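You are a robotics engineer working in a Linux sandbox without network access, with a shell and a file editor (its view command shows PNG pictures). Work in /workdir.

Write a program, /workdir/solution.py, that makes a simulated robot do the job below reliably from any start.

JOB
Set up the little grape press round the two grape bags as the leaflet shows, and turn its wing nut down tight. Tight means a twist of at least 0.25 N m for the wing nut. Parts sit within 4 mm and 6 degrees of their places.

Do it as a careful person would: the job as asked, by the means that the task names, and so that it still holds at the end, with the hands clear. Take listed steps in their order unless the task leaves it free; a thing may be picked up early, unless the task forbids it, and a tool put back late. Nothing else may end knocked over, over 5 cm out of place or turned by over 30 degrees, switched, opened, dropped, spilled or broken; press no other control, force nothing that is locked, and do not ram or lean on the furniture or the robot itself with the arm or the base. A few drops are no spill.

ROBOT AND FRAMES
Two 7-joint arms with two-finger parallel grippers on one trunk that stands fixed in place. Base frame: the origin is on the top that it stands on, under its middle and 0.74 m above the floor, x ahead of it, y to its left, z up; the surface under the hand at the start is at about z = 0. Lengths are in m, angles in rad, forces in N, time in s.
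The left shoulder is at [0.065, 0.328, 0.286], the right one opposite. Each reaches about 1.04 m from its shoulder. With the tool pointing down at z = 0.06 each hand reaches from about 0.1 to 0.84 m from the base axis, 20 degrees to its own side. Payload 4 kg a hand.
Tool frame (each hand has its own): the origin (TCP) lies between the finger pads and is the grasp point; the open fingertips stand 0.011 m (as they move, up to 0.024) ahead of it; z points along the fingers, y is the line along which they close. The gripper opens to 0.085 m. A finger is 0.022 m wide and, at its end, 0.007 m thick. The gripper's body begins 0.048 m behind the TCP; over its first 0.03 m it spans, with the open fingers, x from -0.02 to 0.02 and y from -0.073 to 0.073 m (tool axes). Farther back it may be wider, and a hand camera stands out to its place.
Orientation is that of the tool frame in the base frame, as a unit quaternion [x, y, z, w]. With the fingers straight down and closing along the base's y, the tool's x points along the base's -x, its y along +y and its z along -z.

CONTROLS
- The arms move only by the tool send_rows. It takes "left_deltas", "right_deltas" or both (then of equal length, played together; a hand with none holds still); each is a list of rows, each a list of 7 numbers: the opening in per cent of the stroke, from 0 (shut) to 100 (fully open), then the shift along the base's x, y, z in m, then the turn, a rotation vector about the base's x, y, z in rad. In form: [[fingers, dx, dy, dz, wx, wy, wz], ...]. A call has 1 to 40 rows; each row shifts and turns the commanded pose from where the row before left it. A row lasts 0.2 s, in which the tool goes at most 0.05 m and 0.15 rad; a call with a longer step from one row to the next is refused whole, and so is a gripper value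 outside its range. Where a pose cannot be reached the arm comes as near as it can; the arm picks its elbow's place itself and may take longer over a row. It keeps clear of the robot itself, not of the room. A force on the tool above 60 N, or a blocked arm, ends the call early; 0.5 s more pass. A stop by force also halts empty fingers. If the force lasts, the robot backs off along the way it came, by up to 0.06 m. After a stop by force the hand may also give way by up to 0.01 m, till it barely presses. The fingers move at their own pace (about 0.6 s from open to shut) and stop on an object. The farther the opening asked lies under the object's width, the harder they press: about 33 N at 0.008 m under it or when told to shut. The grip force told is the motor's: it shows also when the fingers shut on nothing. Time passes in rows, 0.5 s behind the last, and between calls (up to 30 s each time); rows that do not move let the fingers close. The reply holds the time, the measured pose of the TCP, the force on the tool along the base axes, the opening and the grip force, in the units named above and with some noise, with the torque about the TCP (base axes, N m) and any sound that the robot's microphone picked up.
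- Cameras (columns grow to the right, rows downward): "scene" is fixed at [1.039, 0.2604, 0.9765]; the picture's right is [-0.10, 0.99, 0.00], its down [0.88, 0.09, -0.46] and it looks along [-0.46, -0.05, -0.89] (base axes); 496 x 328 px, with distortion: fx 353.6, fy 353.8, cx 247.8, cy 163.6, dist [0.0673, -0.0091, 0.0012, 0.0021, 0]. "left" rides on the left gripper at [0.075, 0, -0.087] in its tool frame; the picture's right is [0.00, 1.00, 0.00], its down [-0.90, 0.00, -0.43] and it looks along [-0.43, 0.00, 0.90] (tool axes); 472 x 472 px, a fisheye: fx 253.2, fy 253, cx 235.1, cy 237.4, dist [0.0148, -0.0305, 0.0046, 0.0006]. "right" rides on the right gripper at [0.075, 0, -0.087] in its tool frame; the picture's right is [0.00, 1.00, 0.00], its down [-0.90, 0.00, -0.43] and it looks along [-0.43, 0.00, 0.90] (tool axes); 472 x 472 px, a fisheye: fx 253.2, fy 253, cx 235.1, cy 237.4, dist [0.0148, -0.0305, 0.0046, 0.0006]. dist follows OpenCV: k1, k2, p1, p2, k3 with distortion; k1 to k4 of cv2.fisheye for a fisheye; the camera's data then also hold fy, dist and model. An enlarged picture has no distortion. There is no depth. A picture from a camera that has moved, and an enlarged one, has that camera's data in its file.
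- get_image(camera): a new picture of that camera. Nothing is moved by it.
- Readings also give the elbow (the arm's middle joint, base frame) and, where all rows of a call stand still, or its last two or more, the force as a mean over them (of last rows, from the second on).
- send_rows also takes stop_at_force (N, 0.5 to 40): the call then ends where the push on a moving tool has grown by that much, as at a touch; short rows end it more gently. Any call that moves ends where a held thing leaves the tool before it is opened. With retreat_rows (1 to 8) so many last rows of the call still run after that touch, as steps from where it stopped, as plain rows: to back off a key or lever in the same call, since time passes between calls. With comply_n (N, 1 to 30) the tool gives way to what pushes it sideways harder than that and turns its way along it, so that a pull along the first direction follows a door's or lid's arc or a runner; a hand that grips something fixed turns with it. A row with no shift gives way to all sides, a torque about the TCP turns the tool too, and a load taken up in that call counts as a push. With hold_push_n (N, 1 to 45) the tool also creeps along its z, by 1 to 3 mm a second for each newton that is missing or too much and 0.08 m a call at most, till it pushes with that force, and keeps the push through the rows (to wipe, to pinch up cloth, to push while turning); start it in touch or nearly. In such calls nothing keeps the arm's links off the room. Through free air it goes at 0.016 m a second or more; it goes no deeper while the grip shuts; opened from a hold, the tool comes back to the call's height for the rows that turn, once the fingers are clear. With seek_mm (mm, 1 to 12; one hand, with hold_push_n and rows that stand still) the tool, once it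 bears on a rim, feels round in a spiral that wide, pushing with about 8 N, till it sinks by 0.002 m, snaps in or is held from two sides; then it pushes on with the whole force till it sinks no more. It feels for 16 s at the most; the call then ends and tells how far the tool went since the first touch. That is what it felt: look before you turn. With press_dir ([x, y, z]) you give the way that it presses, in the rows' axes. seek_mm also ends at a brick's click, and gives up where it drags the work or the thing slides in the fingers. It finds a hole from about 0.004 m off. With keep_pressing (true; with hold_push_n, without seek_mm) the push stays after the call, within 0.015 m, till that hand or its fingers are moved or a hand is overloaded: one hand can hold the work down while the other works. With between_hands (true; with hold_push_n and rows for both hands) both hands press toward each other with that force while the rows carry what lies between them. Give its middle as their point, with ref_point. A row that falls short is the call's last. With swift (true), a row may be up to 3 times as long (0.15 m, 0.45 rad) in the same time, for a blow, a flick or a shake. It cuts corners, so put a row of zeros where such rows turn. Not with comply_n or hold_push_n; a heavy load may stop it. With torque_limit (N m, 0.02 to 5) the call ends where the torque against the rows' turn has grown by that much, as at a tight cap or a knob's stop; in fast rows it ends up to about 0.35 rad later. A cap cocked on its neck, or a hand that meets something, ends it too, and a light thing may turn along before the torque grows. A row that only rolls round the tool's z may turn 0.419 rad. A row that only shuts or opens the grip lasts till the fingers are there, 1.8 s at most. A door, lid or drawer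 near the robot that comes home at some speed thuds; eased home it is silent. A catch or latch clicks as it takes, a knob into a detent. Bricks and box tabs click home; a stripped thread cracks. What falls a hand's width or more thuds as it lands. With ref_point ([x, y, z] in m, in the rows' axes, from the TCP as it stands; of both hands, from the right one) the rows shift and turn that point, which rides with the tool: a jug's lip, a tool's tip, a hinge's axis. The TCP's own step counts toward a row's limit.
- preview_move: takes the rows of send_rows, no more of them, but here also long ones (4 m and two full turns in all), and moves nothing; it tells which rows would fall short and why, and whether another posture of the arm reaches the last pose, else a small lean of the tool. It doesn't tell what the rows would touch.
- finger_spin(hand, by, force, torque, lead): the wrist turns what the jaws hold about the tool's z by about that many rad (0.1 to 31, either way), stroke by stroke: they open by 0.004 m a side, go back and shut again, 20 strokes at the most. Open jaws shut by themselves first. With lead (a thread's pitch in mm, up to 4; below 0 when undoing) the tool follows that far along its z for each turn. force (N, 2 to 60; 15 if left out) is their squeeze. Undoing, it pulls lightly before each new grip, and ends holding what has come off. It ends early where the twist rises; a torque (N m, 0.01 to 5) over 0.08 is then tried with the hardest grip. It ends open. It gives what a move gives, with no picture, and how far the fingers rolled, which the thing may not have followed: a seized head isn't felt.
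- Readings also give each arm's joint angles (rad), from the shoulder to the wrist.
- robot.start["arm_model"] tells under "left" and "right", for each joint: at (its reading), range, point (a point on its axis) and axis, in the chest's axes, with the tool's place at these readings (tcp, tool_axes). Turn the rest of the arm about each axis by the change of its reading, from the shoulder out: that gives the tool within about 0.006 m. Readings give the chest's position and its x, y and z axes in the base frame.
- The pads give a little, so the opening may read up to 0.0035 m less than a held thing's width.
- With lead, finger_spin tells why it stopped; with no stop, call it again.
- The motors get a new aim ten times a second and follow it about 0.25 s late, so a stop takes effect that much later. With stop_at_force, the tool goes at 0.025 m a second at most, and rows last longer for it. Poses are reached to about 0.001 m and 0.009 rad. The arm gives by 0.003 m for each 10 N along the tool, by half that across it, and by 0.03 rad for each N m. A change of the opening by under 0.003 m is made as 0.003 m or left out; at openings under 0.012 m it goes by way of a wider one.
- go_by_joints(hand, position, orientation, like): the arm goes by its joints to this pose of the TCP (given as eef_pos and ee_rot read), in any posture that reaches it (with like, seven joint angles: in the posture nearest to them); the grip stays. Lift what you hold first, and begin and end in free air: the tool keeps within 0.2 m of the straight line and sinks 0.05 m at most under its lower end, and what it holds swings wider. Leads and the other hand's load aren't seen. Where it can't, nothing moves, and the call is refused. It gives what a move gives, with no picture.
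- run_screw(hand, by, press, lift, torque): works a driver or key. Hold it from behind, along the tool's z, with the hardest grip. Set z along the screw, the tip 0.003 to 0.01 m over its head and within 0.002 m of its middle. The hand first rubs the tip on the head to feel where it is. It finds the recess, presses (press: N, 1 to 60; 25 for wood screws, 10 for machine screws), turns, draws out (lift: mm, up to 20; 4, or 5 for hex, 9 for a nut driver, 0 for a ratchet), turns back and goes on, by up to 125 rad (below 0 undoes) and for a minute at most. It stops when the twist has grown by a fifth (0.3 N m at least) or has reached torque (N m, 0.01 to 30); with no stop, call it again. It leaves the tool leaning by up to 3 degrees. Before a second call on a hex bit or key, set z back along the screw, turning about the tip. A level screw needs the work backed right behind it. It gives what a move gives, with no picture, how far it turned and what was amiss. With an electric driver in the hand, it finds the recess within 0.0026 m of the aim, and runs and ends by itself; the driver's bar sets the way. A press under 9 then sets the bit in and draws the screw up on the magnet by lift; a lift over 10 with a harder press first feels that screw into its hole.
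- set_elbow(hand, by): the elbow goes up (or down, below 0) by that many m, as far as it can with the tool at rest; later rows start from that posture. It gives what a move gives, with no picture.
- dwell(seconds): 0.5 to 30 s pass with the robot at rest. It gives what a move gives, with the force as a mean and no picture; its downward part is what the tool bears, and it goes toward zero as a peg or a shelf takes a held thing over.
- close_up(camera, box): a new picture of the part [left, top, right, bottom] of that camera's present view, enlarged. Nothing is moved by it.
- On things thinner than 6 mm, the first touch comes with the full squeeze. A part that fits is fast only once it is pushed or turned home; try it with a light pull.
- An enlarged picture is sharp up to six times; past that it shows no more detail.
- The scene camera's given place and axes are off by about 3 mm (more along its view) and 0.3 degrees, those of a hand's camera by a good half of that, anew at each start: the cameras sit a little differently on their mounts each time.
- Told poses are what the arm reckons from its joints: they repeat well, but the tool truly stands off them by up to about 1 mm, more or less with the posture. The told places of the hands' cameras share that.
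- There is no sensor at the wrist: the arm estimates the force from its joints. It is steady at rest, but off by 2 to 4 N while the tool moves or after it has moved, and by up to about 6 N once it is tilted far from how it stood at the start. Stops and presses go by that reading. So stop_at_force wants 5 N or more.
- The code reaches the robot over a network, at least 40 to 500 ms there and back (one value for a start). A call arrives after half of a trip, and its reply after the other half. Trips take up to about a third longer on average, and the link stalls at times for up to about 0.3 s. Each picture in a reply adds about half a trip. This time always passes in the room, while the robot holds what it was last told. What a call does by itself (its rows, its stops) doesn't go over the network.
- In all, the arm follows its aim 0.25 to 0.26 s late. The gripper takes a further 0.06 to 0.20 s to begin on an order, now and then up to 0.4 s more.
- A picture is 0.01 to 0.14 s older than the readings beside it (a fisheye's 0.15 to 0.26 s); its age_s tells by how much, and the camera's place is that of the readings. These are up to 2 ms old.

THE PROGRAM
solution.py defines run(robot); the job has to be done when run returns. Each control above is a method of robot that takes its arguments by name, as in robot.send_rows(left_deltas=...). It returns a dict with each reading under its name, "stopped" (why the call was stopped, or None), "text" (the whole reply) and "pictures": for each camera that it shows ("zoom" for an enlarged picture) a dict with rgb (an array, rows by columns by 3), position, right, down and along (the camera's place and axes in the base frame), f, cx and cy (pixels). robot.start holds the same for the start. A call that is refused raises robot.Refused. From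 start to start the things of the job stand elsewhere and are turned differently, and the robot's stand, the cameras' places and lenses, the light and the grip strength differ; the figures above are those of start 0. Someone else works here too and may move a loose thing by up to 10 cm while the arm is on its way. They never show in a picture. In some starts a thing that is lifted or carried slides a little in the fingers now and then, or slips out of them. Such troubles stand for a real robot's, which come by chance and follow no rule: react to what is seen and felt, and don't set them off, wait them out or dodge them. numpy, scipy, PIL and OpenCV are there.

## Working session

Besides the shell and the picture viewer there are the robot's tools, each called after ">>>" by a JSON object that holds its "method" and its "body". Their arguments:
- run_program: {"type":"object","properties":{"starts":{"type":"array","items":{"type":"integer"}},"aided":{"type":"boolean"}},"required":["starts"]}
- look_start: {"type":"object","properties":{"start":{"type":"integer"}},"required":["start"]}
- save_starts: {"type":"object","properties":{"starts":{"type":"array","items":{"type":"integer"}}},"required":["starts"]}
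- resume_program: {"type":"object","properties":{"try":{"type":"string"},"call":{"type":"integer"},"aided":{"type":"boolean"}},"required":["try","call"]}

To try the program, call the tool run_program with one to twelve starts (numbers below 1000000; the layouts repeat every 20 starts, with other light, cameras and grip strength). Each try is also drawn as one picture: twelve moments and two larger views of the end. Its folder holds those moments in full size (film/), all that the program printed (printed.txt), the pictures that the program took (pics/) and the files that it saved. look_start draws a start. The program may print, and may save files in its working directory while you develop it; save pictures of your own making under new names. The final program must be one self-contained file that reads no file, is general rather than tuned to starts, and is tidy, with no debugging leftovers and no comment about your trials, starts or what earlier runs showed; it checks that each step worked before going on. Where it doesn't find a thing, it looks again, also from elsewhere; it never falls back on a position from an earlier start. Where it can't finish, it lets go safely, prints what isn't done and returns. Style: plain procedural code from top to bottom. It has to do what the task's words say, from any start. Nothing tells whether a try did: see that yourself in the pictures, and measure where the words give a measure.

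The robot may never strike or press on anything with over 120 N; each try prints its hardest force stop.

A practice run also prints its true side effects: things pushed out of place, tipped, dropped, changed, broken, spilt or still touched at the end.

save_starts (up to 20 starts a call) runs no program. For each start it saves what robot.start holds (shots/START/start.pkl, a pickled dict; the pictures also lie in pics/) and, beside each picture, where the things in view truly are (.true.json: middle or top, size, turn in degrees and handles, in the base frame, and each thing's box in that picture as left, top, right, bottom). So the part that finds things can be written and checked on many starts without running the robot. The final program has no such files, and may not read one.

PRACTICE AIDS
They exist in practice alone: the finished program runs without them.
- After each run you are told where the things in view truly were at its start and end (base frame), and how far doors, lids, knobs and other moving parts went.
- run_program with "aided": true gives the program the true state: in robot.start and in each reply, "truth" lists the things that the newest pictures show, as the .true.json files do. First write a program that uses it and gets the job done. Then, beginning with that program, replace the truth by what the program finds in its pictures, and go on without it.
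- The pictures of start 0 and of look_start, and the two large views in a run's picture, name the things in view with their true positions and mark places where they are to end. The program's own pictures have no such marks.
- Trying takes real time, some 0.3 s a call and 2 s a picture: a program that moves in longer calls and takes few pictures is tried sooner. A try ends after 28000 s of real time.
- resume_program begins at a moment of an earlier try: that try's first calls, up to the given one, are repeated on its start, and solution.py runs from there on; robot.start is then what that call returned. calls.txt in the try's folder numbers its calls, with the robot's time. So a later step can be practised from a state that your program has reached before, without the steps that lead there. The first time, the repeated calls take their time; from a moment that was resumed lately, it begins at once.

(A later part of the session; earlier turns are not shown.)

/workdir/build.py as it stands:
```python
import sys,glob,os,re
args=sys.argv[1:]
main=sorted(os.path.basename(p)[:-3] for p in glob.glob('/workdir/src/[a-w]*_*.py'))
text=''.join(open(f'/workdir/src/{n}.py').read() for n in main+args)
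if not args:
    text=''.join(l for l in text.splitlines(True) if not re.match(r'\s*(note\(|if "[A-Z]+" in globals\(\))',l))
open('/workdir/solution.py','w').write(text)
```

```bash
cd /workdir && cat mont.py; ls runs/036_start160/pics/*.png | xargs -n1 basename | tr '\n' ' '; echo; ls runs/036_start168/pics/*.png | xargs -n1 basename | tail -24 | tr '\n' ' '; cat runs/036_start160/pics/102_zoom.json; cat src/h_look.py
```

```text
import sys,glob
from PIL import Image
out=sys.argv[1]; cols=int(sys.argv[2]); sc=float(sys.argv[3]); fs=sys.argv[4:]
ims=[Image.open(f).convert('RGB') for f in fs]
w=max(i.width for i in ims);h=max(i.height for i in ims)
M=Image.new('RGB',(w*cols,h*((len(ims)+cols-1)//cols)))
for i,m in enumerate(ims): M.paste(m,((i%cols)*w,(i//cols)*h))
if sc!=1: M=M.resize((int(M.width*sc),int(M.height*sc)),Image.LANCZOS)
M.save(out)
000_left.png 000_right.png 000_scene.png 008_left.png 010_left.png 013_left.png 015_left.png 018_left.png 024_right.png 026_right.png 029_right.png 032_zoom.png 034_zoom.png 038_zoom.png 045_zoom.png 047_zoom.png 050_zoom.png 053_left.png 055_left.png 058_left.png 060_left.png 066_zoom.png 069_left.png 070_zoom.png 078_left.png 081_left.png 083_left.png 089_zoom.png 094_left.png 095_zoom.png 101_left.png 102_zoom.png 107_left.png 108_zoom.png 117_zoom.png 123_zoom.png 129_zoom.png 138_zoom.png 146_zoom.png 
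388_left.png 390_left.png 395_zoom.png 399_zoom.png 402_zoom.png 405_zoom.png 407_left.png 409_left.png 411_left.png 416_zoom.png 420_left.png 421_zoom.png 428_left.png 430_left.png 432_left.png 437_zoom.png 439_left.png 440_zoom.png 444_zoom.png 449_zoom.png 454_zoom.png 460_zoom.png 468_zoom.png 473_zoom.png {"position": [0.3421, 0.1571, 0.2265], "right": [0.7679, -0.6406, -0.0026], "down": [-0.5924, -0.7086, -0.3833], "along": [0.2437, 0.2959, -0.9236], "f": 550.2, "cx": 202.4, "cy": 230.1, "age_s": 0.176}

# ---------------------------------------------------------------- looking

CAMERA = pose((0.075, 0, -0.087), np.array([[0, 1, 0], [-0.903, 0, -0.43], [-0.43, 0, 0.903]]).T)
COUNTS = {"pan": 1, "holder": 1, "bag": 2, "half": 2, "staple": 2, "board": 2, "block": 4, "plate": 1, "nut": 1}
UPRIGHT = {kind: [flat(0, 0, 0.004 * (kind == "staple"))] for kind in COUNTS}
# hand, bearing, reach and roll of the views from which the table is searched
OVERVIEWS = ((("left", 1.1, 0.3, 0), ("left", 0.9, 0.52, 0), ("left", 0.2, 0.56, 0), ("left", -0.5, 0.52, 0),
              ("left", -0.6, 0.3, 0), ("right", -0.5, 0.45, 0), ("right", 0.5, 0.52, 0), ("right", 0.9, 0.3, 0)),
             (("right", 0.2, 0.3, 1.5), ("right", 1.0, 0.5, -1.5), ("right", -0.6, 0.3, -1.5),
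              ("left", -0.9, 0.42, 1.5), ("left", -0.2, 0.4, -1.5), ("left", 0.5, 0.4, 1.5), ("left", 1.2, 0.42, -1.5)))


def solids(things, growth=0.0):
    return [(SHAPES[thing["kind"]], thing["pose"], growth) for thing in things]


def the_press(world):
    """The pan and the parts that are in their places."""
    return [thing for thing in world["things"] if thing["kind"] == "pan" or "step" in thing]


def lose(thing, how):
    """Notes that a thing has to be searched for, and breaks off what was being done."""
    thing["lost"] = True
    raise RuntimeError("the %s %s" % (thing["kind"], how))


def look(world, hand, points=None):
    """A picture from a hand's camera; with points, the part of it round them, enlarged."""
    robot = world["robot"]
    if points is None:
        picture = robot.get_image(camera=hand)["pictures"][hand]
    else:
        lens = dict(robot.start["pictures"][hand], pose=tool(world, hand) @ CAMERA @ world["mounts"][hand])
        pixels, limit = project(lens, points), np.array(lens["rgb"].shape[1::-1])
        half = np.clip(np.ptp(pixels, axis=0).max() / 2 + 12, 40, 170)
        centre = np.clip((pixels.min(0) + pixels.max(0)) / 2, half + 30, limit - half - 30)
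        box = [int(v) for v in (*centre - half, *centre + half)]
        picture = robot.close_up(camera=hand, box=box)["pictures"]["zoom"]
    axes = Rotation.from_matrix(np.stack([picture["right"], picture["down"], picture["along"]], 1)).as_matrix()
    told = pose(picture["position"], axes)
    own_body = [(SHAPES["robot"], np.eye(4), 0), (gripper(jaw_width(world, hand)), tool(world, hand), 0.0015)]
    return dict(picture, hand=hand, told=told, pose=told @ world["mounts"][hand], blockers=own_body)


def outline_of(thing):
    return apply(thing["pose"], SHAPES[thing["kind"]]["corners"])


def refit(world, views, thing, spans, starts=None, **options):
    """Fits a thing to the views, with the others in the way, from its pose or from the best of several starts."""
    near = solids([t for t in world["things"] if t is not thing and distance(t, thing) < 0.35], 0.0005)
    fits = [fit(views, SHAPES[thing["kind"]], T, spans, near, **options) for T in starts or [thing["pose"]]]
    return max(fits, key=lambda result: result[1] * min(result[2], 40))


def pin_down(world, view, thing, spans, guesses):
    """Fits a thing from round each guess. Colour tells like edges apart, and a pose near the first guess is liked."""
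    def merit(result):
        T, share, count = result
        return (count > 20) * share + 0.5 * colour_share(view, thing["kind"], T) - min(0.1, 25 * gap(T, guesses[0])[0])

    starts = [shifted(T, (x, y, 0)) for T in guesses for x, y in ((0, 0), *circle(0.004, 4))]
    return max((refit(world, [view], thing, spans, [T]) for T in starts), key=merit)


def choose(found, counts):
    """The likeliest things, so many of each kind; what several views agree on counts more."""
    def agree(a, b):
        turned = abs(wrap(yaw_of(a["pose"]) - yaw_of(b["pose"]), 2 * np.pi / LIKE_TURNS.get(a["kind"], 1)))
        return a["kind"] == b["kind"] and distance(a, b) < 0.02 and turned < 0.25

    def clash(a, b):
        return {a["kind"], b["kind"]} != {"staple", "holder"} and distance(a, b) < (
            0.1 if "pan" in (a["kind"], b["kind"]) else 0.03)

    chosen = []
    for thing in sorted(found, key=lambda a: -a["score"] - 0.05 * min(3, sum(agree(a, b) for b in found))):
        likely = thing["score"] > (0.4 if thing["lost"] else 0.55)
        wanted = sum(t["kind"] == thing["kind"] for t in chosen) < counts[thing["kind"]]
        if likely and wanted and not any(clash(thing, t) for t in chosen):
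            chosen.append(thing)
    return chosen


def missing(world):
    """How many things of each kind are not known."""
    counts = {kind: count - sum(t["kind"] == kind for t in world["things"]) for kind, count in COUNTS.items()}
    return {kind: count for kind, count in counts.items() if count > 0}


def survey(world):
    """Looks over the whole table from above for the things that are not known."""
    counts, views, found = missing(world), [], []
    wanted = {kind: UPRIGHT[kind] + toppled(kind) * (kind in world["fallen"]) for kind in counts}
    colours = {"print", *(LOOKS[kind][0] for kind in counts)}
    decoys = [t for t in world["things"] if colours & {piece["colour"] for piece in SHAPES[t["kind"]]["pieces"]}]
    for overviews in OVERVIEWS:
        for hand, bearing, reach, roll in overviews:
            travel(world, hand, poses_of(hand, np.array([bearing, reach, 0.42, 0, 0, roll]))[0])
            views.append(look(world, hand))
            world["bare"] |= table_seen(views[-1])
            found += [dict(thing, view=views[-1], lost=thing["kind"] in world["fallen"]) for thing in
                      find_things(views[-1], wanted, tool(world, hand)[:3, 3], 0.45, 0.0025, solids(decoys, 0.004))]
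        if sum(thing["score"] > 0.68 for thing in choose(found, counts)) == sum(counts.values()):
            break
    world["things"] += choose(found, {kind: count + 2 * (kind in world["fallen"]) for kind, count in counts.items()})
    if not any(thing["kind"] == "leaflet" for thing in world["things"]):
        world["things"].append(find_leaflet(views, world["bare"]))


def sharpen(world):
    """Fits each newly found thing to the view that it was found in."""
    for thing in world["things"]:
        view = thing.pop("view", None)
        if view and thing["kind"] != "pan":
            view["pose"] = view["told"] @ world["mounts"][view["hand"]]
            T, share, _ = refit(world, [view], thing, freedom((0.008, 0.008, 0), (0, 0, 9)))
            if share > 0.5:
                thing["pose"] = T


def calibrate(world, hand):
    """Finds how a hand's camera truly sits, and where the pan is, from three views of the pan."""
    pan, shape, views = the_pan(world), SHAPES["pan"], []
    for roll in (-1.9, 0, 1.9):
        hover_over(world, hand, pan["pose"][:3, 3], roll)
        views.append(look(world, hand, apply(pan["pose"], np.c_[circle(0.125), np.full(24, 0.05)])))
    spans = freedom((0.008, 0.008, 0.005), (0.3, 0.3, 6))
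    for yaws in ((0,), np.radians(np.arange(0, 360, 10))):
        rough = refit(world, views[1:2], pan, spans, [pan["pose"] @ flat(0, 0, 0, yaw) for yaw in yaws])[0]
        starts = [flat(*rough[:2, 3] + by, z, yaw_of(rough))
                  for by in circle(0.003, 3) for z in np.linspace(-0.015, 0.015, 7)]
        fits = [refit(world, [view], pan, spans, starts) for view in views]
        if np.mean([share for _, share, _ in fits]) > 0.8:
            break
    expect(min(share for _, share, _ in fits) < 0.6 and "the pan is not seen clearly")
    note("calibrate", hand, [(round(f[1], 2), f[2]) for f in fits])
    first = flat(*fits[1][0][:2, 3], 0, yaw_of(fits[1][0]))
    normal = np.diag(np.repeat([0.003, 0.003, 0.1, 0.0004, 0.0004, 0.0004], 3) ** -2.0)
    right = np.zeros(18)
    for n, (view, (T, _, _)) in enumerate(zip(views, fits)):
        profile = edge_profiles(view, shape, T, 0.002)
        rest, weight = pull(profile, np.zeros(len(profile["index"])), 1.5)
        rest += ((profile["points"] - apply(first, shape["points"][profile["index"]])) * profile["slope"]).sum(1)
        own, axes = -twist_slope(profile, view["pose"][:3, 3]), view["pose"][:3, :3]
        slope = np.c_[own[:, :3] @ axes, own[:, 3:] @ axes, twist_slope(profile, first[:3, 3])[:, [0, 1, 5]],
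                      np.kron(np.eye(3)[n], own[:, :3])]
        normal += slope.T @ (weight[:, None] * slope) / 4
        right += slope.T @ (weight * rest) / 4
    x = np.linalg.solve(normal, right)
    world["mounts"][hand] = world["mounts"][hand] @ pose(x[:3], turn(x[3:6]))
    pan["pose"] = twisted(first, np.array([x[6], x[7], 0, 0, 0, x[8]]), first[:3, 3])
    note("  mount", x[:3] * 1000, np.degrees(x[3:6]), "pan", pan["pose"][:2, 3], np.degrees(yaw_of(pan["pose"])), x[9:] * 1000)


def locate(world, hand, thing):
    """Brings a loose thing's pose up to date from the hand's camera. Returns whether it was seen."""
    view, kind, guesses = look(world, hand), thing["kind"], [thing["pose"]]
    if thing.get("astray"):
        spans = freedom((0.003, 0.003, 0.003), (3, 3, 5))
    else:
        spans = freedom((0.003, 0.003, 0), (0, 0, 8))
        blockers = solids([t for t in world["things"] if t is not thing and t["kind"] != "holder"])
        found = find_things(view, {kind: UPRIGHT[kind]}, middle_of(thing), 0.22, 0.002, blockers)
        guesses += [t["pose"] for t in found if t["score"] > 0.5]
    T, share, count = pin_down(world, view, thing, spans, guesses)
    note("locate", kind, round(share, 2), count, len(guesses), 1000 * gap(T, thing["pose"])[0])
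    if share < 0.6 or count <= 20:
        return False
    thing["pose"] = min(alike(kind, T), key=lambda option: gap(option, thing["pose"])[1])
    return True


def hover_over(world, hand, point, roll):
    """Takes the hand to where its camera looks down on a point, clear of the robot's posts and of all things."""
    spots = np.concatenate([circle(radius, 24, point[:2]) for radius in np.arange(0, 0.3, 0.015)])
    point = np.r_[spots[np.argmax((from_posts(spots) > 0.2) & (spots[:, 0] > min(0.06, point[0] - 1e-6)))], 0]
    bearing, reach = stances_of(hand, pose(point, DOWN))[0, :2]
    stance = np.array([bearing, min(reach, 0.65), 0.3, 0, 0, roll])
    poses = poses_of(hand, raised(np.tile(stance, (5, 1)), np.linspace(0.3, 0.46, 5)))
    room = headroom(whole_relief(world["things"]), riding(poses, skin(gripper(STROKE))[::3]), 0.024)
    travel(world, hand, poses[np.argmax(np.minimum(room, 0.02))])


def look_for(world, hand, thing):
    """Looks from higher up, and from several sides, for a thing that is not where it was."""
    for roll in () if thing.get("astray") else (0, 1.8, -1.8):
        hover_over(world, hand, middle_of(thing), roll)
        if locate(world, hand, thing):
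            return
    lose(thing, "is not where it was")


def sight_load(world, hand, views):
    """Finds how the load sits between the fingers. Returns whether it is seen there."""
    load, T = world["load"], tool(world, hand)
    expect(not holds(world, hand) and "the %s has left the fingers" % load["kind"])
    shape, before, pads = SHAPES[load["kind"]], T @ load["held"], apply(T, 0.015 * UP)
    spans = freedom((0.006, 0.0015, 0.006), (2.5, 8, 2.5), T[:3, :3])
    slides = list(itertools.product((0, -0.01, 0.01), (0,), (0, 0.01), (0,), (0, -0.25, 0.25, -0.5, 0.5), (0,)))
    for some in (slides[:1], slides):
        starts = [twisted(before, (np.reshape(slide, (2, 3)) @ T[:3, :3].T).ravel(), pads) for slide in some]
        found, share, _ = max((fit(views, shape, start, spans, about=pads) for start in starts),
                              key=lambda result: result[1] * min(result[2], 100))
        if share > 0.75:
            break
    # One picture tells depth poorly: the first after the grip shows by how much, and only a clear slide changes it.
    sight = T[:3, :3] @ turn((0, -0.63, 0))
    across, _, depth = (apply(found @ inv(before), pads) - pads) @ sight
    if load["depth_error"] is None:
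        load["depth_error"] = np.clip(depth, -0.002, 0.006) if abs(across) < 0.002 else 0.0015
    slid = abs(across) > 0.0015 or abs(depth - load["depth_error"]) > 0.004
    found = fit(views, shape, shifted(found, -(load["depth_error"] if slid else depth) * sight[:, 2]),
                freedom((0.0015, 0.0015, 0.0004), (2.5, 3, 2.5), sight), about=pads, search=False)[0]
    note("load", load["kind"], round(share, 2), 0, len(some), np.array([across, depth]) * 1000, (apply(inv(T) @ found @ inv(load["held"]), (0, 0, 0.015)) - (0, 0, 0.015)) * 1000, np.degrees(rotvec((inv(T) @ found @ inv(load["held"]))[:3, :3])), "w", jaw_width(world, hand))
    if share > 0.5:
        load["pose"], load["held"] = found, inv(T) @ found
    return share > 0.5


def joined(things, frame):
    """One model of several things, in the given frame."""
    pieces = []
    for thing in things:
        T = inv(frame) @ thing["pose"]
        for piece in SHAPES[thing["kind"]]["pieces"]:
            lines, normals = piece["lines"] @ T[:3, :3].T, piece["normals"] @ T[:3, :3].T
            lines[:, :2] += T[:3, 3]
            pieces.append(dict(piece, lines=lines, normals=normals, offsets=piece["offsets"] + normals @ T[:3, 3],
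                               corners=apply(T, piece["corners"]), middle=apply(T, piece["middle"])))
    return model(pieces)


def move_press(world, T):
    """Notes a new pose of the pan, and of all that stands in it."""
    pan, level = the_pan(world), flat(*T[:2, 3], 0, yaw_of(T))
    for thing in (t for t in world["things"] if "step" in t):
        thing["pose"] = level @ inv(pan["pose"]) @ thing["pose"]
    pan["pose"] = level


def sight_press(world, views):
    """Brings the pose of the press up to date, as this camera sees it."""
    before = the_pan(world)["pose"]
    marks = [thing for thing in the_press(world) if thing["kind"] in ("pan", "half")]
    others = [t for t in world["things"] if not any(t is mark for mark in marks)]
    spans = freedom((0.003, 0.003, 0), (0, 0, 1.5))
    T, share, _ = fit(views, joined(marks, before), before, spans, solids(others, 0.001))
    note("press", round(share, 2), 0, (T[:3, 3] - before[:3, 3]) * 1000, T[2, 3] * 1000, np.degrees(wrap(yaw_of(T) - yaw_of(before))))
    if share < 0.5:
        lose(the_pan(world), "is not where it was")
    move_press(world, T)
```

```bash
cd /workdir && P=runs/036_start160/pics; Q=runs/036_start168/pics; python mont.py v/a.png 4 0.75 $P/089_zoom.png $P/095_zoom.png $P/108_zoom.png $P/117_zoom.png $P/123_zoom.png $P/129_zoom.png $P/138_zoom.png $P/146_zoom.png $Q/432_left.png $Q/437_zoom.png $Q/439_left.png $Q/440_zoom.png $Q/444_zoom.png $Q/449_zoom.png $Q/460_zoom.png $Q/473_zoom.png
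```

```text
(no output)
```

View /workdir/v/a.png

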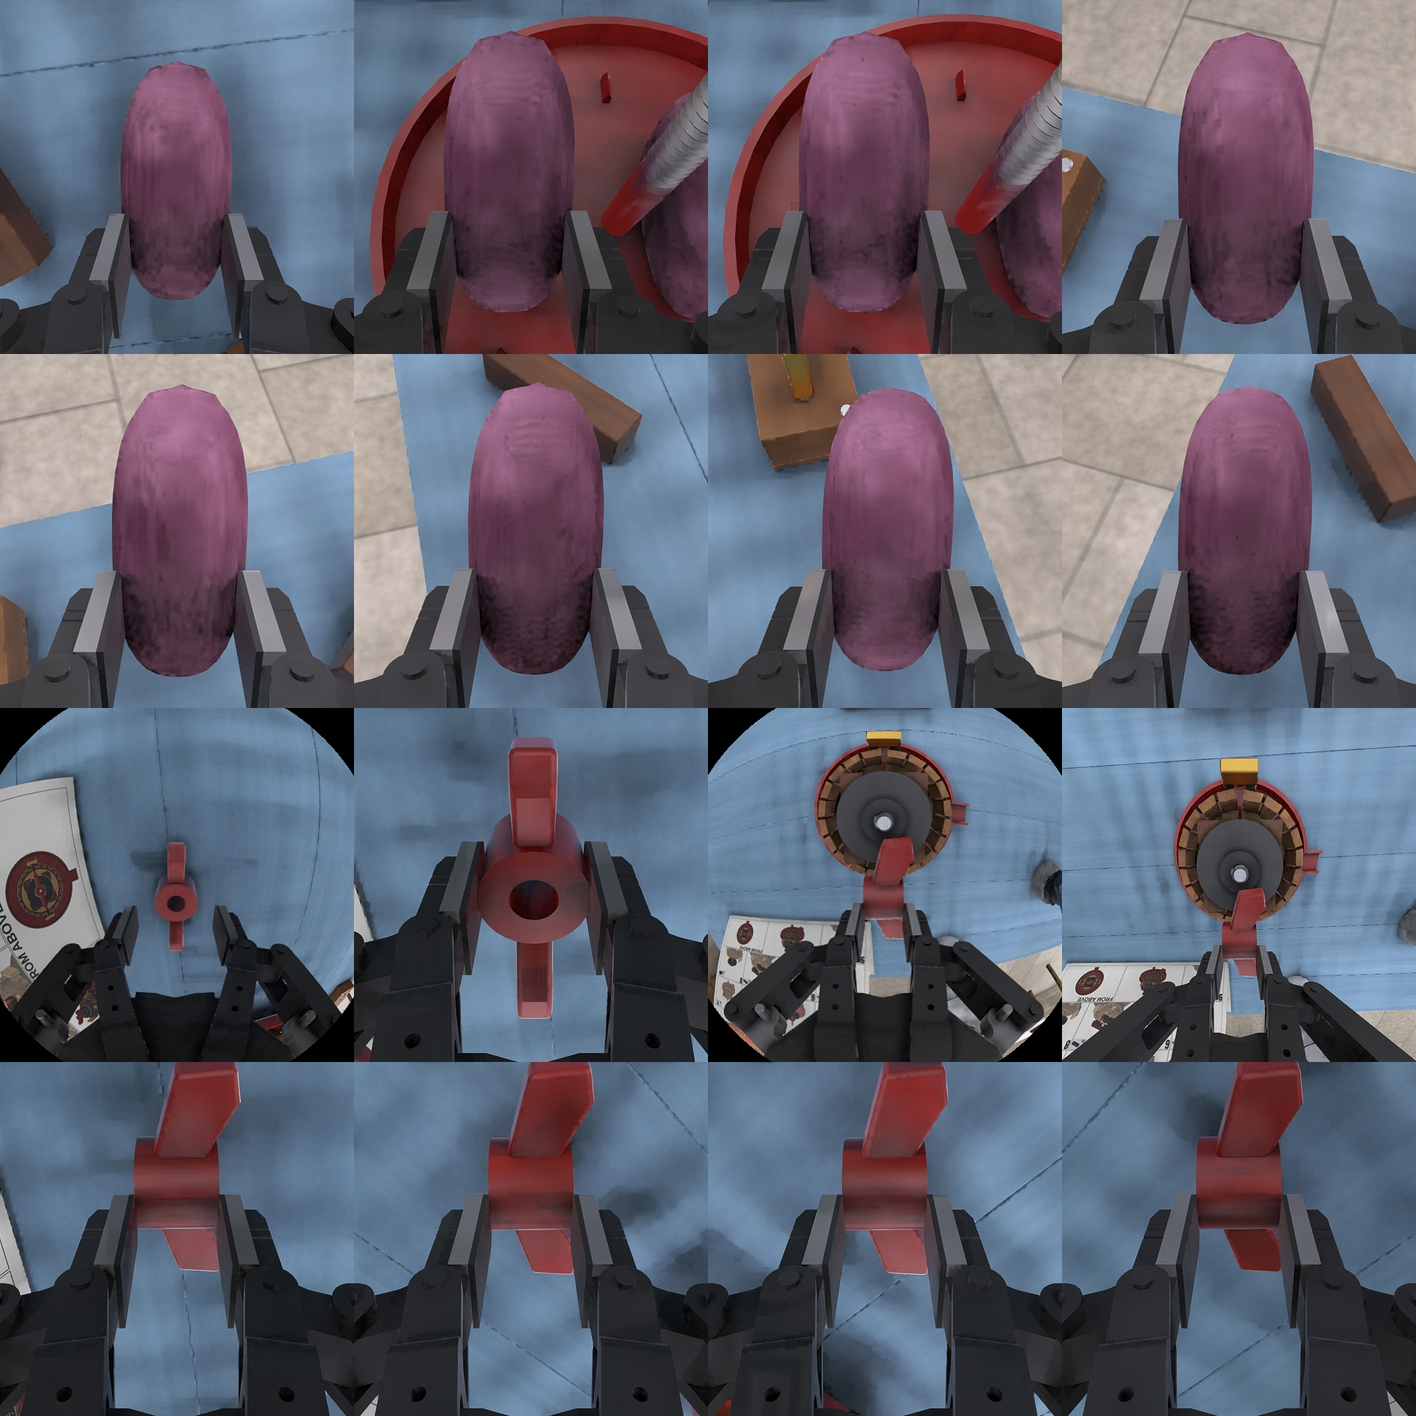

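```bash
cd /workdir && cat src/b_shapes.py src/hh_search.py; python build.py x_dev
```

```text
# ---------------------------------------------------------------- the parts and the gripper

FLOOR, NUT_SEAT, THREAD_START, SPINDLE_TOP = 0.04, 0.19, 0.2005, 0.209
EYE = np.array([0.0852, 0.011, 0.086])
PIN_LENGTH = 0.027
SLOTS = (0.042, -0.042)
STROKE = 0.085
POSTS = np.array([[-0.04, 0], [0.06, 0.33], [0.06, -0.33]])
LEAFLET_FACE = pose((0, -0.0965, 0), turn((np.pi / 3, 0, 0)))


def pan_pieces():
    south = -np.pi / 2
    outer = np.r_[[[0.0178, -0.135]], arc(0.11, south + 0.162, south + 2 * np.pi - 0.162, 48), [[-0.0178, -0.135]]]
    inner = np.r_[[[-0.014, -0.135]], arc(0.1042, south + 2 * np.pi - 0.134, south + 0.134, 48), [[0.014, -0.135]]]
    foot, top = np.repeat([0.044, 0.037], 50), np.repeat([0.0536, 0.0546], 50)
    pieces = [prism(np.r_[outer, inner], foot, top, "red", solid=False),
              prism(circle(0.107), 0.03, FLOOR, "red", edges=False),
              prism(rectangle(-0.016, 0.016, -0.134, -0.1), 0.03, FLOOR, "red", edges=False),
              loft([np.c_[circle(r, 16), np.full(16, z)] for r, z in
                    ((0.007, FLOOR), (0.007, SPINDLE_TOP - 0.004), (0.005, SPINDLE_TOP))], "pale")]
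    for side in (1, -1):
        pieces += [prism(rectangle(0.077, 0.083, -0.0048, 0.0048), FLOOR, 0.048, "red", flat(0, 0, 0, side * a))
                   for a in np.radians([40, 90, 140])]
        pieces.append(prism(rectangle(side * 0.064, side * 0.078, -0.0022, 0.0022), FLOOR, 0.0437, "red"))
    return pieces


def half_pieces():
    pieces = [prism(rectangle(0.065, 0.0732, -0.009, 0.009), 0, 0.1, "wood", flat(0, 0, 0, a))
              for a in np.linspace(0.1873, np.pi - 0.1873, 10)]
    hoop = np.r_[arc(0.0754, 0.045, np.pi - 0.045, 25), arc(0.072, np.pi - 0.045, 0.045, 25)]
    pieces += [prism(hoop, z, z + 0.014, "dark", solid=False) for z in (0.012, 0.0723)]
    for side in (1, -1):
        at = (side * EYE[0], EYE[1])
        pieces += [prism(circle(0.007, 16, at), 0.064, EYE[2], "dark"), bore(circle(0.0036, 16, at), EYE[2])]
    return pieces


def bag_pieces():
    oval = np.sign(circle(1)) * np.abs(circle(1)) ** 0.773
    bag = loft([np.c_[oval * (a, b), np.full(24, z)] for a, b, z in
                ((0.037, 0.0166, 0), (0.0437, 0.0199, 0.007), (0.046, 0.0208, 0.025), (0.0437, 0.0199, 0.044),
                 (0.037, 0.017, 0.05))], "purple")
    return [dict(bag, smooth=True)]


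def staple_pieces():
    core = np.repeat(rectangle(-0.0034, 0.0034, -0.0154, 0.0154), 4, 0)
    rounding = np.concatenate([arc(0.0015, a, a + np.pi / 2, 4) for a in np.pi * np.array([1, 1.5, 0, 0.5])])
    head = loft([np.c_[core + share * rounding, np.full(16, PIN_LENGTH + z)] for share, z in
                 ((0.3, 0), (0.75, 0.0005), (1, 0.0015), (1, 0.0285), (0.75, 0.0295), (0.3, 0.03))], "yellow")
    pins = [loft([np.c_[circle(r, 16, (0, y)), np.full(16, z)] for r, z in
                  ((0.0008, 0), (0.003, 0.004), (0.003, PIN_LENGTH))], "pale") for y in (EYE[1], -EYE[1])]
    return [dict(piece, smooth=True) for piece in (head, *pins)]


def holder_pieces():
    holes = [bore(circle(0.0036, 16, (x + pin, 0)), 0.029) for x in SLOTS for pin in (EYE[1], -EYE[1])]
    return [prism(rectangle(-0.075, 0.075, -0.025, 0.025), 0, 0.029, "wood"), *holes]


def board_pieces():
    outline = np.r_[arc(0.063, 0.031, np.pi - 0.031, 25), rectangle(-0.009, 0.009, 0.002, 0.009)[[0, 3, 2, 1]]]
    return [prism(outline, 0, 0.012, "wood"), prism(rectangle(-0.043, 0.043, 0.019, 0.039), 0.012, 0.03, "wood")]


def nut_pieces():
    wing = np.array([[0.015, 0.0075], [0.0457, 0.0154], [0.0478, 0.0308], [0.0364, 0.0326], [0.015, 0.0225]])
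    wings = [loft([np.c_[side * wing[:, 0], np.full(5, y), wing[:, 1]] for y in (-0.0058, 0.0058)], "red")
             for side in (1, -1)]
    return [prism(circle(0.017, 32), 0, 0.028, "red"), bore(circle(0.0073), 0.028), *wings]


def leaflet_pieces():
    rungs = np.linspace(0, 0.305, 7)
    pieces = [prism(rectangle(-0.21, 0.21, a, b), -0.002, 0, "pale", LEAFLET_FACE) for a, b in zip(rungs, rungs[1:])]
    drawings = [(x, y, 0.025) for x in (-0.154, -0.052, 0.05, 0.152) for y in (0.125, 0.217)]
    for x, y, r in drawings + [(-0.156, 0.022, 0.018), (-0.026, 0.047, 0.028), (0.127, 0.052, 0.03)]:
        pieces.append(prism(circle(r, 10, (x, y)), 0, 0.001, "print", LEAFLET_FACE, solid=False, edges=False))
    return pieces


SHAPES = {
    "pan": model(pan_pieces()),
    "bag": model(bag_pieces(), 0.002),
    "half": model(half_pieces()),
    "staple": model(staple_pieces(), 0.001),
    "board": model(board_pieces(), 0.002),
    "block": model([prism(rectangle(-0.045, 0.045, -0.011, 0.011), 0, 0.022, "wood")], 0.002),
    "plate": model([prism(circle(0.044, 48), 0, 0.006, "dark"), prism(circle(0.018, 32), 0.006, 0.026, "dark"),
                    bore(circle(0.0076), 0.026)], 0.002),
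    "nut": model(nut_pieces(), 0.002),
    "holder": model(holder_pieces()),
    "leaflet": model(leaflet_pieces(), 0.01),
    "robot": model([prism(circle(0.047), 0, 0.045, None), prism(rectangle(-0.11, 0.03, -0.035, 0.035), 0, 0.125, None),
                    prism(circle(0.04, 12, POSTS[0]), 0, 1.0, None),
                    *[prism(circle(0.056, 12, post), 0, 0.78, None) for post in POSTS[1:]]], 1.0),
}


def linkage(width):
    """The angle of the finger links, and how far the finger tips stand ahead of the TCP, at an opening."""
    angle = np.arcsin((width / 2 - 0.0057) / 0.0575)
    return angle, 0.0575 * np.cos(angle) - 0.0331


def link_piece(a, b, radius, half_a, half_b):
    """A gripper link between two joints (y, z), half_a and half_b wide along the tool's x."""
    along = unit(np.subtract(b, a)) * radius
    out = np.array([along[1], -along[0]])
    outline = np.array([a - along + out / 2, a + out, b + out, b + along + out / 2,
                        b + along - out / 2, b - out, a - out, a - along - out / 2])
    halves = np.array([half_a, half_a, half_b, half_b, half_b, half_b, half_a, half_a])
    return loft([np.c_[s * halves, outline] for s in (-1, 1)], "dark")


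@functools.lru_cache(maxsize=None)
def gripper_at(millimetres):
    y = millimetres / 2000
    angle, tip = linkage(2 * y)
    knuckle = np.array([y + 0.0075, tip - 0.0445])
    heel = knuckle + (0.018, -0.0065)
    crank = np.array([0.0306, -0.0836])
    crank_end = crank + 0.0318 * np.array([np.cos(0.57 - angle), np.sin(0.57 - angle)])
    back = rectangle(y + 0.007, y + 0.013, tip - 0.04, tip - 0.0065)
    bridge = np.array([[y + 0.007, tip - 0.038], [y + 0.013, tip - 0.038], heel + 0.004, heel + (0.004, -0.005),
                       knuckle - 0.005])
    pieces = [loft([np.c_[rectangle(-a, a, -b, b), np.full(4, z)] for a, b, z in
                    ((0.012, 0.021, -0.049), (0.026, 0.043, -0.083), (0.034, 0.038, -0.105))], "dark"),
              prism(circle(0.039, 12), -0.17, -0.105, "dark"), prism(circle(0.046, 12), -0.3, -0.17, "dark"),
              prism(rectangle(-0.054, -0.03, -0.018, 0.018), -0.124, -0.085, "dark"),
              prism(rectangle(0.04, 0.1, -0.016, 0.016), -0.13, -0.085, "dark", solid=False),
              prism(rectangle(0.03, 0.08, -0.046, 0.046), -0.17, -0.14, "dark")]
    for side in (np.array([1, 1]), np.array([-1, 1])):
        pad = rectangle(y, y + 0.007, tip - 0.0375, tip)
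        pieces += [loft([np.c_[np.full(len(shape), x), shape * side] for x in (-half, half)], "dark")
                   for shape, half in ((pad, 0.011), (back, 0.0075), (bridge, 0.0075))]
        pieces += [link_piece(side * (0.0132, -0.0776), side * knuckle, 0.006, 0.0195, 0.0135),
                   link_piece(side * crank_end, side * heel, 0.006, 0.0135, 0.0135),
                   link_piece(side * crank, side * crank_end, 0.009, 0.006, 0.006)]
    return model(pieces, 1.0)


def gripper(width):
    return gripper_at(int(round(1000 * np.clip(width, 0, STROKE))))


def skin(shape):
    """Points all over a model's surface, closer together on its small pieces."""
    if "skin" not in shape:
        points = [shape["corners"]]
        for piece in shape["pieces"]:
            step = np.clip(piece["radius"] / 10, 0.002, 0.009)
            for a, b in piece["lines"][:, :2]:
                points.append(np.linspace(a, b, int(np.linalg.norm(b - a) / step) + 2))
            if piece["solid"]:
                low, high = piece["corners"].min(0), piece["corners"].max(0)
                grid = np.stack(np.meshgrid(*map(np.arange, low, high, [1.5 * step] * 3)), -1).reshape(-1, 3)
                depth = (piece["offsets"] - grid @ piece["normals"].T).min(1)
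                points.append(grid[(depth >= 0) & (depth < 1.5 * step)])
        shape["skin"] = np.concatenate(points)
    return shape["skin"]



# ---------------------------------------------------------------- searching for a part that has fallen

SEARCH_RADIUS = 0.15
# how many turns about its length leave a part as it was
LIKE_ROLLS = {"block": 4, "bag": 2}


def unexplained(view, known):
    """A mask of a view without the edges of the known things."""
    mask = np.ones(view["rgb"].shape[:2], np.uint8)
    for shape, T, _ in known:
        index = seen_edges(view, shape, T, [other for other in known if other[1] is not T])
        points, runs = apply(T, shape["points"][index]), 0.0016 * shape["runs"][index] @ T[:3, :3].T
        if len(index):
            strokes = np.stack([project(view, points - runs), project(view, points + runs)], 1)
            cv2.polylines(mask, np.int32(np.rint(strokes)), False, 0, 4)
    return mask


def clues(view, kind, known, blur):
    """Maps of a view: where it shows a kind's colours, and edges of eight directions that no known thing explains."""
    rows, cols = np.indices(view["rgb"].shape[:2])
    rays = np.dstack([(cols - view["cx"]) / view["f"], (rows - view["cy"]) / view["f"], np.ones(rows.shape)])
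    own = np.isin(colours_at(view, apply(view["pose"], rays)), [CODES[name] for name in LOOKS[kind]])
    image = cv2.GaussianBlur(view["rgb"].astype(np.float32), (0, 0), 1.0)
    brightness = image.mean(2, keepdims=True) + 25
    down, right = (2 * change @ CONTRAST / brightness for change in np.gradient(image, axis=(0, 1)))
    width = 0.6 * blur * view["f"] / view["pose"][2, 3]
    disc = cv2.getStructuringElement(cv2.MORPH_ELLIPSE, (2 * int(width) + 1,) * 2)
    bearings = np.arange(8) * np.pi / 8
    strength = np.array([np.linalg.norm(np.cos(a) * down - np.sin(a) * right, axis=2) for a in bearings])
    strength = np.maximum(strength - np.roll(strength, 4, 0) * 2, 0) * unexplained(view, known)
    edges = [cv2.GaussianBlur(cv2.dilate(np.float32(s ** 2 / (s ** 2 + 0.07 ** 2)), disc), (0, 0), width)
             for s in strength]
    return {"view": view, "colour": cv2.GaussianBlur(np.float32(own), (0, 0), width / 1.2), "edges": np.array(edges)}


def pixels_in(view, poses, points):
    """The columns and rows at which an enlarged view shows the points of a model in each of the poses."""
    seen = riding(np.float32(inv(view["pose"]) @ poses), np.float32(points))
    return seen[..., :2] * (view["f"] / np.maximum(seen[..., 2:], 0.01)) + np.float32([view["cx"], view["cy"]])


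def looked_up(maps, pixels, *layer):
    cols, rows = np.moveaxis(np.clip(np.rint(pixels), 0, np.array(maps.shape[:-3:-1]) - 1).astype(int), -1, 0)
    return maps[(*layer, rows, cols)]


def colour_match(shape, poses, all_clues):
    points = np.array([0.7 * corner + 0.3 * piece["middle"] for piece in shape["pieces"]
                       if piece["solid"] and piece["colour"] != "pale" for corner in piece["corners"]])
    points = points[np.linspace(0, len(points) - 1, min(20, len(points))).astype(int)]
    return np.mean([looked_up(c["colour"], pixels_in(c["view"], poses, points)).mean(1) for c in all_clues], 0)


def edge_match(shape, poses, all_clues):
    """For each pose, how well the model's outline and creases lie on unexplained edges."""
    some = np.linspace(0, len(shape["points"]) - 1, 240).astype(int)
    points, faces, total = shape["points"][some], shape["faces"][some], 0
    for c in all_clues:
        eyes = np.einsum("pji,pj->pi", poses[:, :3, :3], c["view"]["pose"][:3, 3] - poses[:, :3, 3])
        front, back = (eyes @ faces[:, k].T > (faces[:, k] * points).sum(1) for k in (0, 1))
        shown = (front != back) | (shape["crease"][some] & front)
        pixels = pixels_in(c["view"], poses, points)
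        along = pixels_in(c["view"], poses, points + 0.002 * shape["runs"][some]) - pixels
        weight = shown * np.hypot(along[..., 0], along[..., 1])
        layer = np.rint(np.arctan2(along[..., 1], along[..., 0]) * 8 / np.pi).astype(int) % 8
        total += (looked_up(c["edges"], pixels, layer) * weight).sum(1) / (weight.sum(1) + 1e-6)
    return total / len(all_clues)


def landings(shape, R, spots, ground):
    """The poses in which a model, turned so, comes down on the relief with its middle over each spot.

    Pins that stand upright may go into holes."""
    bears = np.array([piece["colour"] != "pale" or R[2, 2] < 0.97 for piece in shape["pieces"]])
    corners = np.concatenate([piece["corners"] for piece in itertools.compress(shape["pieces"], bears)])
    edges = shape["points"][bears[shape["owner"]]]
    points = (np.r_[corners[::len(corners) // 80 + 1], edges[::len(edges) // 120 + 1]] - shape["middle"]) @ R.T
    heights = (heights_under(ground, spots[:, None] + points[:, :2], 0) - points[:, 2]).max(1)
    heights = np.maximum(heights, ((shape["middle"] - shape["corners"]) @ R[2]).max())
    poses = np.tile(pose(R=R), (len(spots), 1, 1))
    poses[:, :3, 3] = np.c_[spots, heights] - R @ shape["middle"]
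    return poses


def leaders(shape, poses, scores, count):
    """The best poses that are not alike."""
    marks = riding(poses, shape["middle"] + shape["radius"] * np.r_[np.eye(3), -np.eye(3)]).reshape(len(poses), -1)
    order, chosen = np.argsort(-scores)[:4000], []
    while len(order) and len(chosen) < count:
        chosen.append(order[0])
        order = order[np.abs(marks[order] - marks[order[0]]).max(1) > 0.25 * shape["radius"]]
    return poses[chosen]


def attitudes(kind, all_of_them):
    """Turns in which a part may lie: those in which it rests on level ground, or all."""
    tips = [np.zeros(3), *TOPPLED.get(kind, ())]
    if all_of_them:
        tilts = np.arange(0.28, np.pi / min(2, LIKE_ROLLS.get(kind, 1)), 0.28)
        tips = [tilt * np.array([np.cos(a), np.sin(a), 0])
                for tilt in tilts for a in np.arange(0, 2 * np.pi / LIKE_TURNS[kind], 0.28 / np.sin(tilt))]
    yaws = np.linspace(0, 2 * np.pi, 24 if all_of_them else 48, endpoint=False)
    return [turn(yaw * UP) @ turn(tip) for tip in tips for yaw in yaws]


def righted(kind, T):
    """Of the poses in which a part looks the same, the most upright."""
    middle, count = SHAPES[kind]["middle"], LIKE_ROLLS.get(kind, 1)
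    return max((T @ twisted(np.eye(4), np.array([0, 0, 0, 2 * np.pi * k / count, 0, 0]), middle) for k in range(count)),
               key=lambda option: option[2, 2])


def search_views(views, kind, centre, others, places):
    """The pose of a part that lies in one of the places, or anyhow near the centre, and how sure it is."""
    shape, known, random = SHAPES[kind], solids(others, 0.0005), np.random.default_rng(0)
    ground, size = relief(others, centre, 0.3, 0.0015), shape["radius"]
    coarse, fine = ([clues(view, kind, known, blur) for view in views] for blur in (0.002 + 0.04 * size, 0.0017))
    step = 0.003 + 0.05 * size
    spots = np.mgrid[-SEARCH_RADIUS:SEARCH_RADIUS:step, -SEARCH_RADIUS:SEARCH_RADIUS:step].reshape(2, -1).T
    spots, best = centre[:2] + spots[np.hypot(*spots.T) < SEARCH_RADIUS], (0.0, np.eye(4))

    def rated(poses, all_clues):
        return edge_match(shape, poses, all_clues) + 0.6 * colour_match(shape, poses, all_clues)

    for all_of_them in (False,) if kind == "pan" else (False, True):
        poses = []
        for R in attitudes(kind, all_of_them):
            options = landings(shape, R, spots, ground)
            colour = colour_match(shape, options, coarse)
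            options = options[colour >= max(0.8 * colour.max(), np.sort(colour)[-300])]
            poses += list(options[np.argsort(-rated(options, coarse))[:2]])
        poses = leaders(shape, np.array(poses), rated(np.array(poses), coarse), 40)
        scales = np.outer(np.linspace(0, 1, 150) ** 0.3, np.repeat([0.6 * step, 0.11], 3))
        for spread, count in ((1, 40), (0.7, 30), (0.5, 20), (0.35, 12), (0.25, 8)):
            all_clues = coarse if spread > 0.5 else fine
            for k, T in enumerate(poses):
                twists = spread * scales * random.normal(size=scales.shape)
                options = np.array([twisted(T, twist, apply(T, shape["middle"])) for twist in twists])
                poses[k] = options[rated(options, all_clues).argmax()]
            poses = leaders(shape, poses, rated(poses, all_clues), count)
        for T in [*poses, *places]:
            T, share, count = fit(views, shape, T, freedom((0.003, 0.003, 0.004), (5, 5, 5)), known)
            sure = min(1, count / 100) * (0.6 * share + 0.25 * rated(T[None], fine)[0])
            if "GUESS" in globals(): note("guess", round(share, 2), count, round(sure, 2), edge_match(shape, T[None], fine), colour_match(shape, T[None], fine), apply(T, shape["middle"]), round(np.degrees(np.arccos(righted(kind, T)[2, 2]))))
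            best = max(best, (sure, righted(kind, T)), key=lambda result: result[0])
        if best[0] > 0.8:
            break
    return best[1], best[0]


def views_round(world, point):
    """Up to three enlarged views of what lies round a point, from different sides."""
    views = []
    hands = sorted(HANDS, key=lambda hand: abs(np.linalg.norm((point - SHOULDERS[hand])[:2]) - 0.4))
    for hand, roll in itertools.product(hands, (0, 1.9, -1.9)):
        if len(views) < 3 and succeeds(world, 1, hover_over, hand, point, roll):
            views.append(look(world, hand, point + np.c_[circle(0.16), np.full(24, 0.05)]))
    return views


def search_for(world, thing):
    """Looks closely for a thing that is not where it should be. Returns the views if it is found."""
    kind, middle = thing["kind"], middle_of(thing)
    others = [t for t in world["things"]
              if t is not thing and not t.get("lost") and not (kind == "pan" and "step" in t)]
    places = [the_pan(world)["pose"] @ place for step in open_steps(world)[:1] if STEPS[step][0] == kind
              for _, place in free_places(world, step)]
    for _ in range(2):
        point = middle * (1, 1, 0)
        views = views_round(world, point)
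        T, sure = search_views(views, kind, point, others, places) if views else (thing["pose"], 0)
        middle = apply(T, SHAPES[kind]["middle"])
        note("SEARCH", kind, round(sure, 2), middle, round(np.degrees(np.arccos(min(1, T[2, 2])))), [(t["centre"], t["yaw"], t.get("tilt")) for t in DEV.get("truth", []) if kind in t["name"]])
        if not 0.5 < sure < 0.8 or np.linalg.norm((middle - point)[:2]) < 0.08:
            break
    if sure < 0.58:
        return None
    level = flat(*middle[:2], 0, yaw_of(T)) @ shifted(UPRIGHT[kind][0], -SHAPES[kind]["middle"] * (1, 1, 0))
    landed = landings(SHAPES[kind], T[:3, :3], middle[None, :2], relief(others, point, 0.3, 0.0015))[0]
    T = landed if gap(T, landed)[0] < 0.006 else T
    astray = kind != "pan" and (gap(T, level)[0] > 0.003 or gap(T, level)[1] > 0.1)
    if kind == "pan":
        move_press(world, level)
    thing.update(pose=T if astray else level, astray=astray, lost=False)
    return views
```

```bash
cd /workdir; cat t_drops.py t_state.py src/x_chaos.py src/x_c1.py src/x_c2.py
```

```text
import glob,re,json
for f in sorted(glob.glob('runs/*/notes.txt')):
    L=open(f).read().split('\n');plan=None
    for i,l in enumerate(L):
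        if ' plan ' in l: plan=l
        if 'TROUBLE' in l and ('left the tool' in l or 'has left the fingers' in l) and plan:
            n=lambda s:int(s[1:s.index(']')])
            print(f[5:-10],plan.split()[2],n(l)-n(plan),re.search(r'\[[-\d., ]+\]',plan[6:]).group(0),re.search(r'row \d+|$',l).group(0),l[l.rindex('['):] if l.endswith(']') else '')
from showview import *
load('d_find','e_reach','f_plan'); globals().update(G)
def state(run,n):
    bare=np.zeros(TABLE_SIZE,bool)
    for f in sorted(glob.glob(f'runs/{run}/view*.pkl'))[:8]:
        v,d=getview(run,int(f[-8:-4])); v['blockers'].append((SHAPES['robot'],np.eye(4),0)); bare|=table_seen(v)
    v,d=getview(run,n)
    return {'things':d['things'],'bare':bare,'failures':{h:[] for h in HANDS}},v,d


# dev only: deliberate drops
CHAOS = {}


def chaos_drop(world, hand, spec, place):
    load = world["load"]; kind = load["kind"]
    rng = np.random.default_rng(DEV["calls"])
    where, tip, height = spec
    if where == "place":
        rise = HOVER[kind] * UP
        travel(world, hand, shifted(target_of(world, kind, place), rise) @ inv(load["held"]))
        goal = aim(world, hand, place) @ inv(load["held"])
        glide(world, hand, shifted(goal, rise), stride=0.008)
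        feel(world, hand, [shifted(goal, height * UP)], 8)
        note("CHAOS", kind, spec)
        set_jaws(world, hand, max(load["width"], jaw_width(world, hand)) + 0.008)
        glide(world, hand, above(hand, tool(world, hand), 0.06))
        raise RuntimeError("chaos drop")
    if where == "press":
        T = shifted(the_pan(world)["pose"] @ place, np.r_[rng.normal(size=2) * 0.02, HOVER[kind] + height])
        T = twisted(T, np.r_[0, 0, 0, tip], apply(T, SHAPES[kind]["middle"]))
        goal = T @ inv(load["held"])
    else:
        best = None
        for spot in free_spots(world, load)[:2]:
            for yaw in np.arange(0, 6.28, 0.3):
                T = flat(*spot, yaw) @ pose(R=turn(tip))
                T = shifted(T, (height - apply(T, SHAPES[kind]["corners"])[:, 2].min()) * UP)
                e = effort(world, hand, (T @ inv(load["held"]))[None], 1.4)[0]
                if best is None or e < best[0]:
                    best = (e, T)
        goal = best[1] @ inv(load["held"])
    note("CHAOS", kind, spec)
    travel(world, hand, goal)
    set_jaws(world, hand, 0.07)
    glide(world, hand, above(hand, tool(world, hand), 0.06))
    raise RuntimeError("chaos drop")


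_lower = lower
def lower(world, hand, place, drop):
    todo = CHAOS.get(world["load"]["kind"], [])
    if todo:
        spec = todo.pop(0)
        if spec:
            chaos_drop(world, hand, spec, place)
    _lower(world, hand, place, drop)


MOST_MISHAPS = 4
CHAOS.update(bag=[("place", 0, 0.02)], half=[None, ("place", 0, 0.02)], staple=[None, ("place", 0, 0.02)], board=[None, ("place", 0, 0.03)], block=[None, None, ("place", 0, 0.015)], plate=[("place", 0, 0.03)], nut=[("place", 0, 0.004)])

CHAOS.update(staple=[("table", (0, 0.9, 0), 0.015), None, ("table", (0, -0.9, 0), 0.015)])
FORCED = {"staple": 2, "block": 2}
_plan_part, _plan_transfer = plan_part, plan_transfer
def plan_part(world, loose, targets):
    kind = loose[0]["kind"]
    lying = [t for t in loose if not is_upright(t)]
    if FORCED.get(kind) and (lying or kind != "staple"):
        FORCED[kind] -= 1
        if lying and lying[0] is not loose[0]:
            k = [t is lying[0] for t in world["things"]].index(True)
            world["things"].insert(0, world["things"].pop(k)); FORCED[kind] += 1
        return None
    return _plan_part(world, loose, targets)
def plan_transfer(world, loose, targets):
    if loose[0]["kind"] == "staple" and not any(map(is_upright, loose)) and targets[0][0][2, 3] > 0.05:
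        return None
    return _plan_transfer(world, loose, targets)
```

>>> {"method": "run_program", "body": {"starts": [160], "aided": true}}

```text
start 160: the program ran to its end; ended at 1008 s after 436 calls; force stops 0; side effects: none; picture: runs/037_start160/film.png
truly, at the start (base frame, m): press pan middle [0.424, 0.157, 0.105], turned 49.0 degrees; basket half middle [0.154, -0.015, 0.05], turned -134.0 degrees; staple middle [0.522, -0.016, 0.033], turned 135.0 degrees; grape bag middle [0.287, -0.071, 0.025], turned 128.0 degrees; press board middle [0.186, -0.253, 0.015], turned -156.0 degrees; press block middle [0.369, -0.146, 0.011], turned 81.0 degrees; press block middle [0.353, -0.002, 0.011], turned 156.0 degrees; basket half middle [0.548, 0.444, 0.05], turned -127.0 degrees; staple middle [0.581, 0.044, 0.033], turned 135.0 degrees; grape bag middle [0.648, 0.178, 0.025], turned 141.0 degrees; press board middle [0.706, 0.285, 0.015], turned -54.0 degrees; press block middle [0.861, 0.313, 0.011], turned -11.0 degrees; press block middle [0.729, 0.435, 0.011], turned -175.0 degrees; thrust plate middle [0.138, 0.166, 0.013], turned 132.0 degrees; wing nut middle [0.58, 0.306, 0.017], turned -44.0 degrees; leaflet middle [0.344, 0.551, 0.133], turned 49.0 degrees
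truly, at the end (base frame, m): press pan middle [0.424, 0.157, 0.105], turned 49.0 degrees; basket half middle [0.386, 0.19, 0.09], turned 49.0 degrees; staple middle [0.36, 0.101, 0.128], turned 49.0 degrees; press board middle [0.439, 0.144, 0.105], turned -131.0 degrees; press block middle [0.395, 0.145, 0.131], turned 138.0 degrees; press block middle [0.434, 0.187, 0.131], turned 138.0 degrees; basket half middle [0.445, 0.14, 0.09], turned -130.0 degrees; staple middle [0.47, 0.23, 0.128], turned 49.0 degrees; press board middle [0.392, 0.186, 0.105], turned 49.0 degrees; press block middle [0.436, 0.145, 0.153], turned 47.0 degrees; press block middle [0.393, 0.184, 0.153], turned -133.0 degrees; thrust plate middle [0.414, 0.165, 0.177], turned 179.0 degrees; wing nut middle [0.415, 0.166, 0.207], turned 166.0 degrees; leaflet middle [0.344, 0.551, 0.133], turned 49.0 degrees
The press is set up and its wing nut is tight.
```

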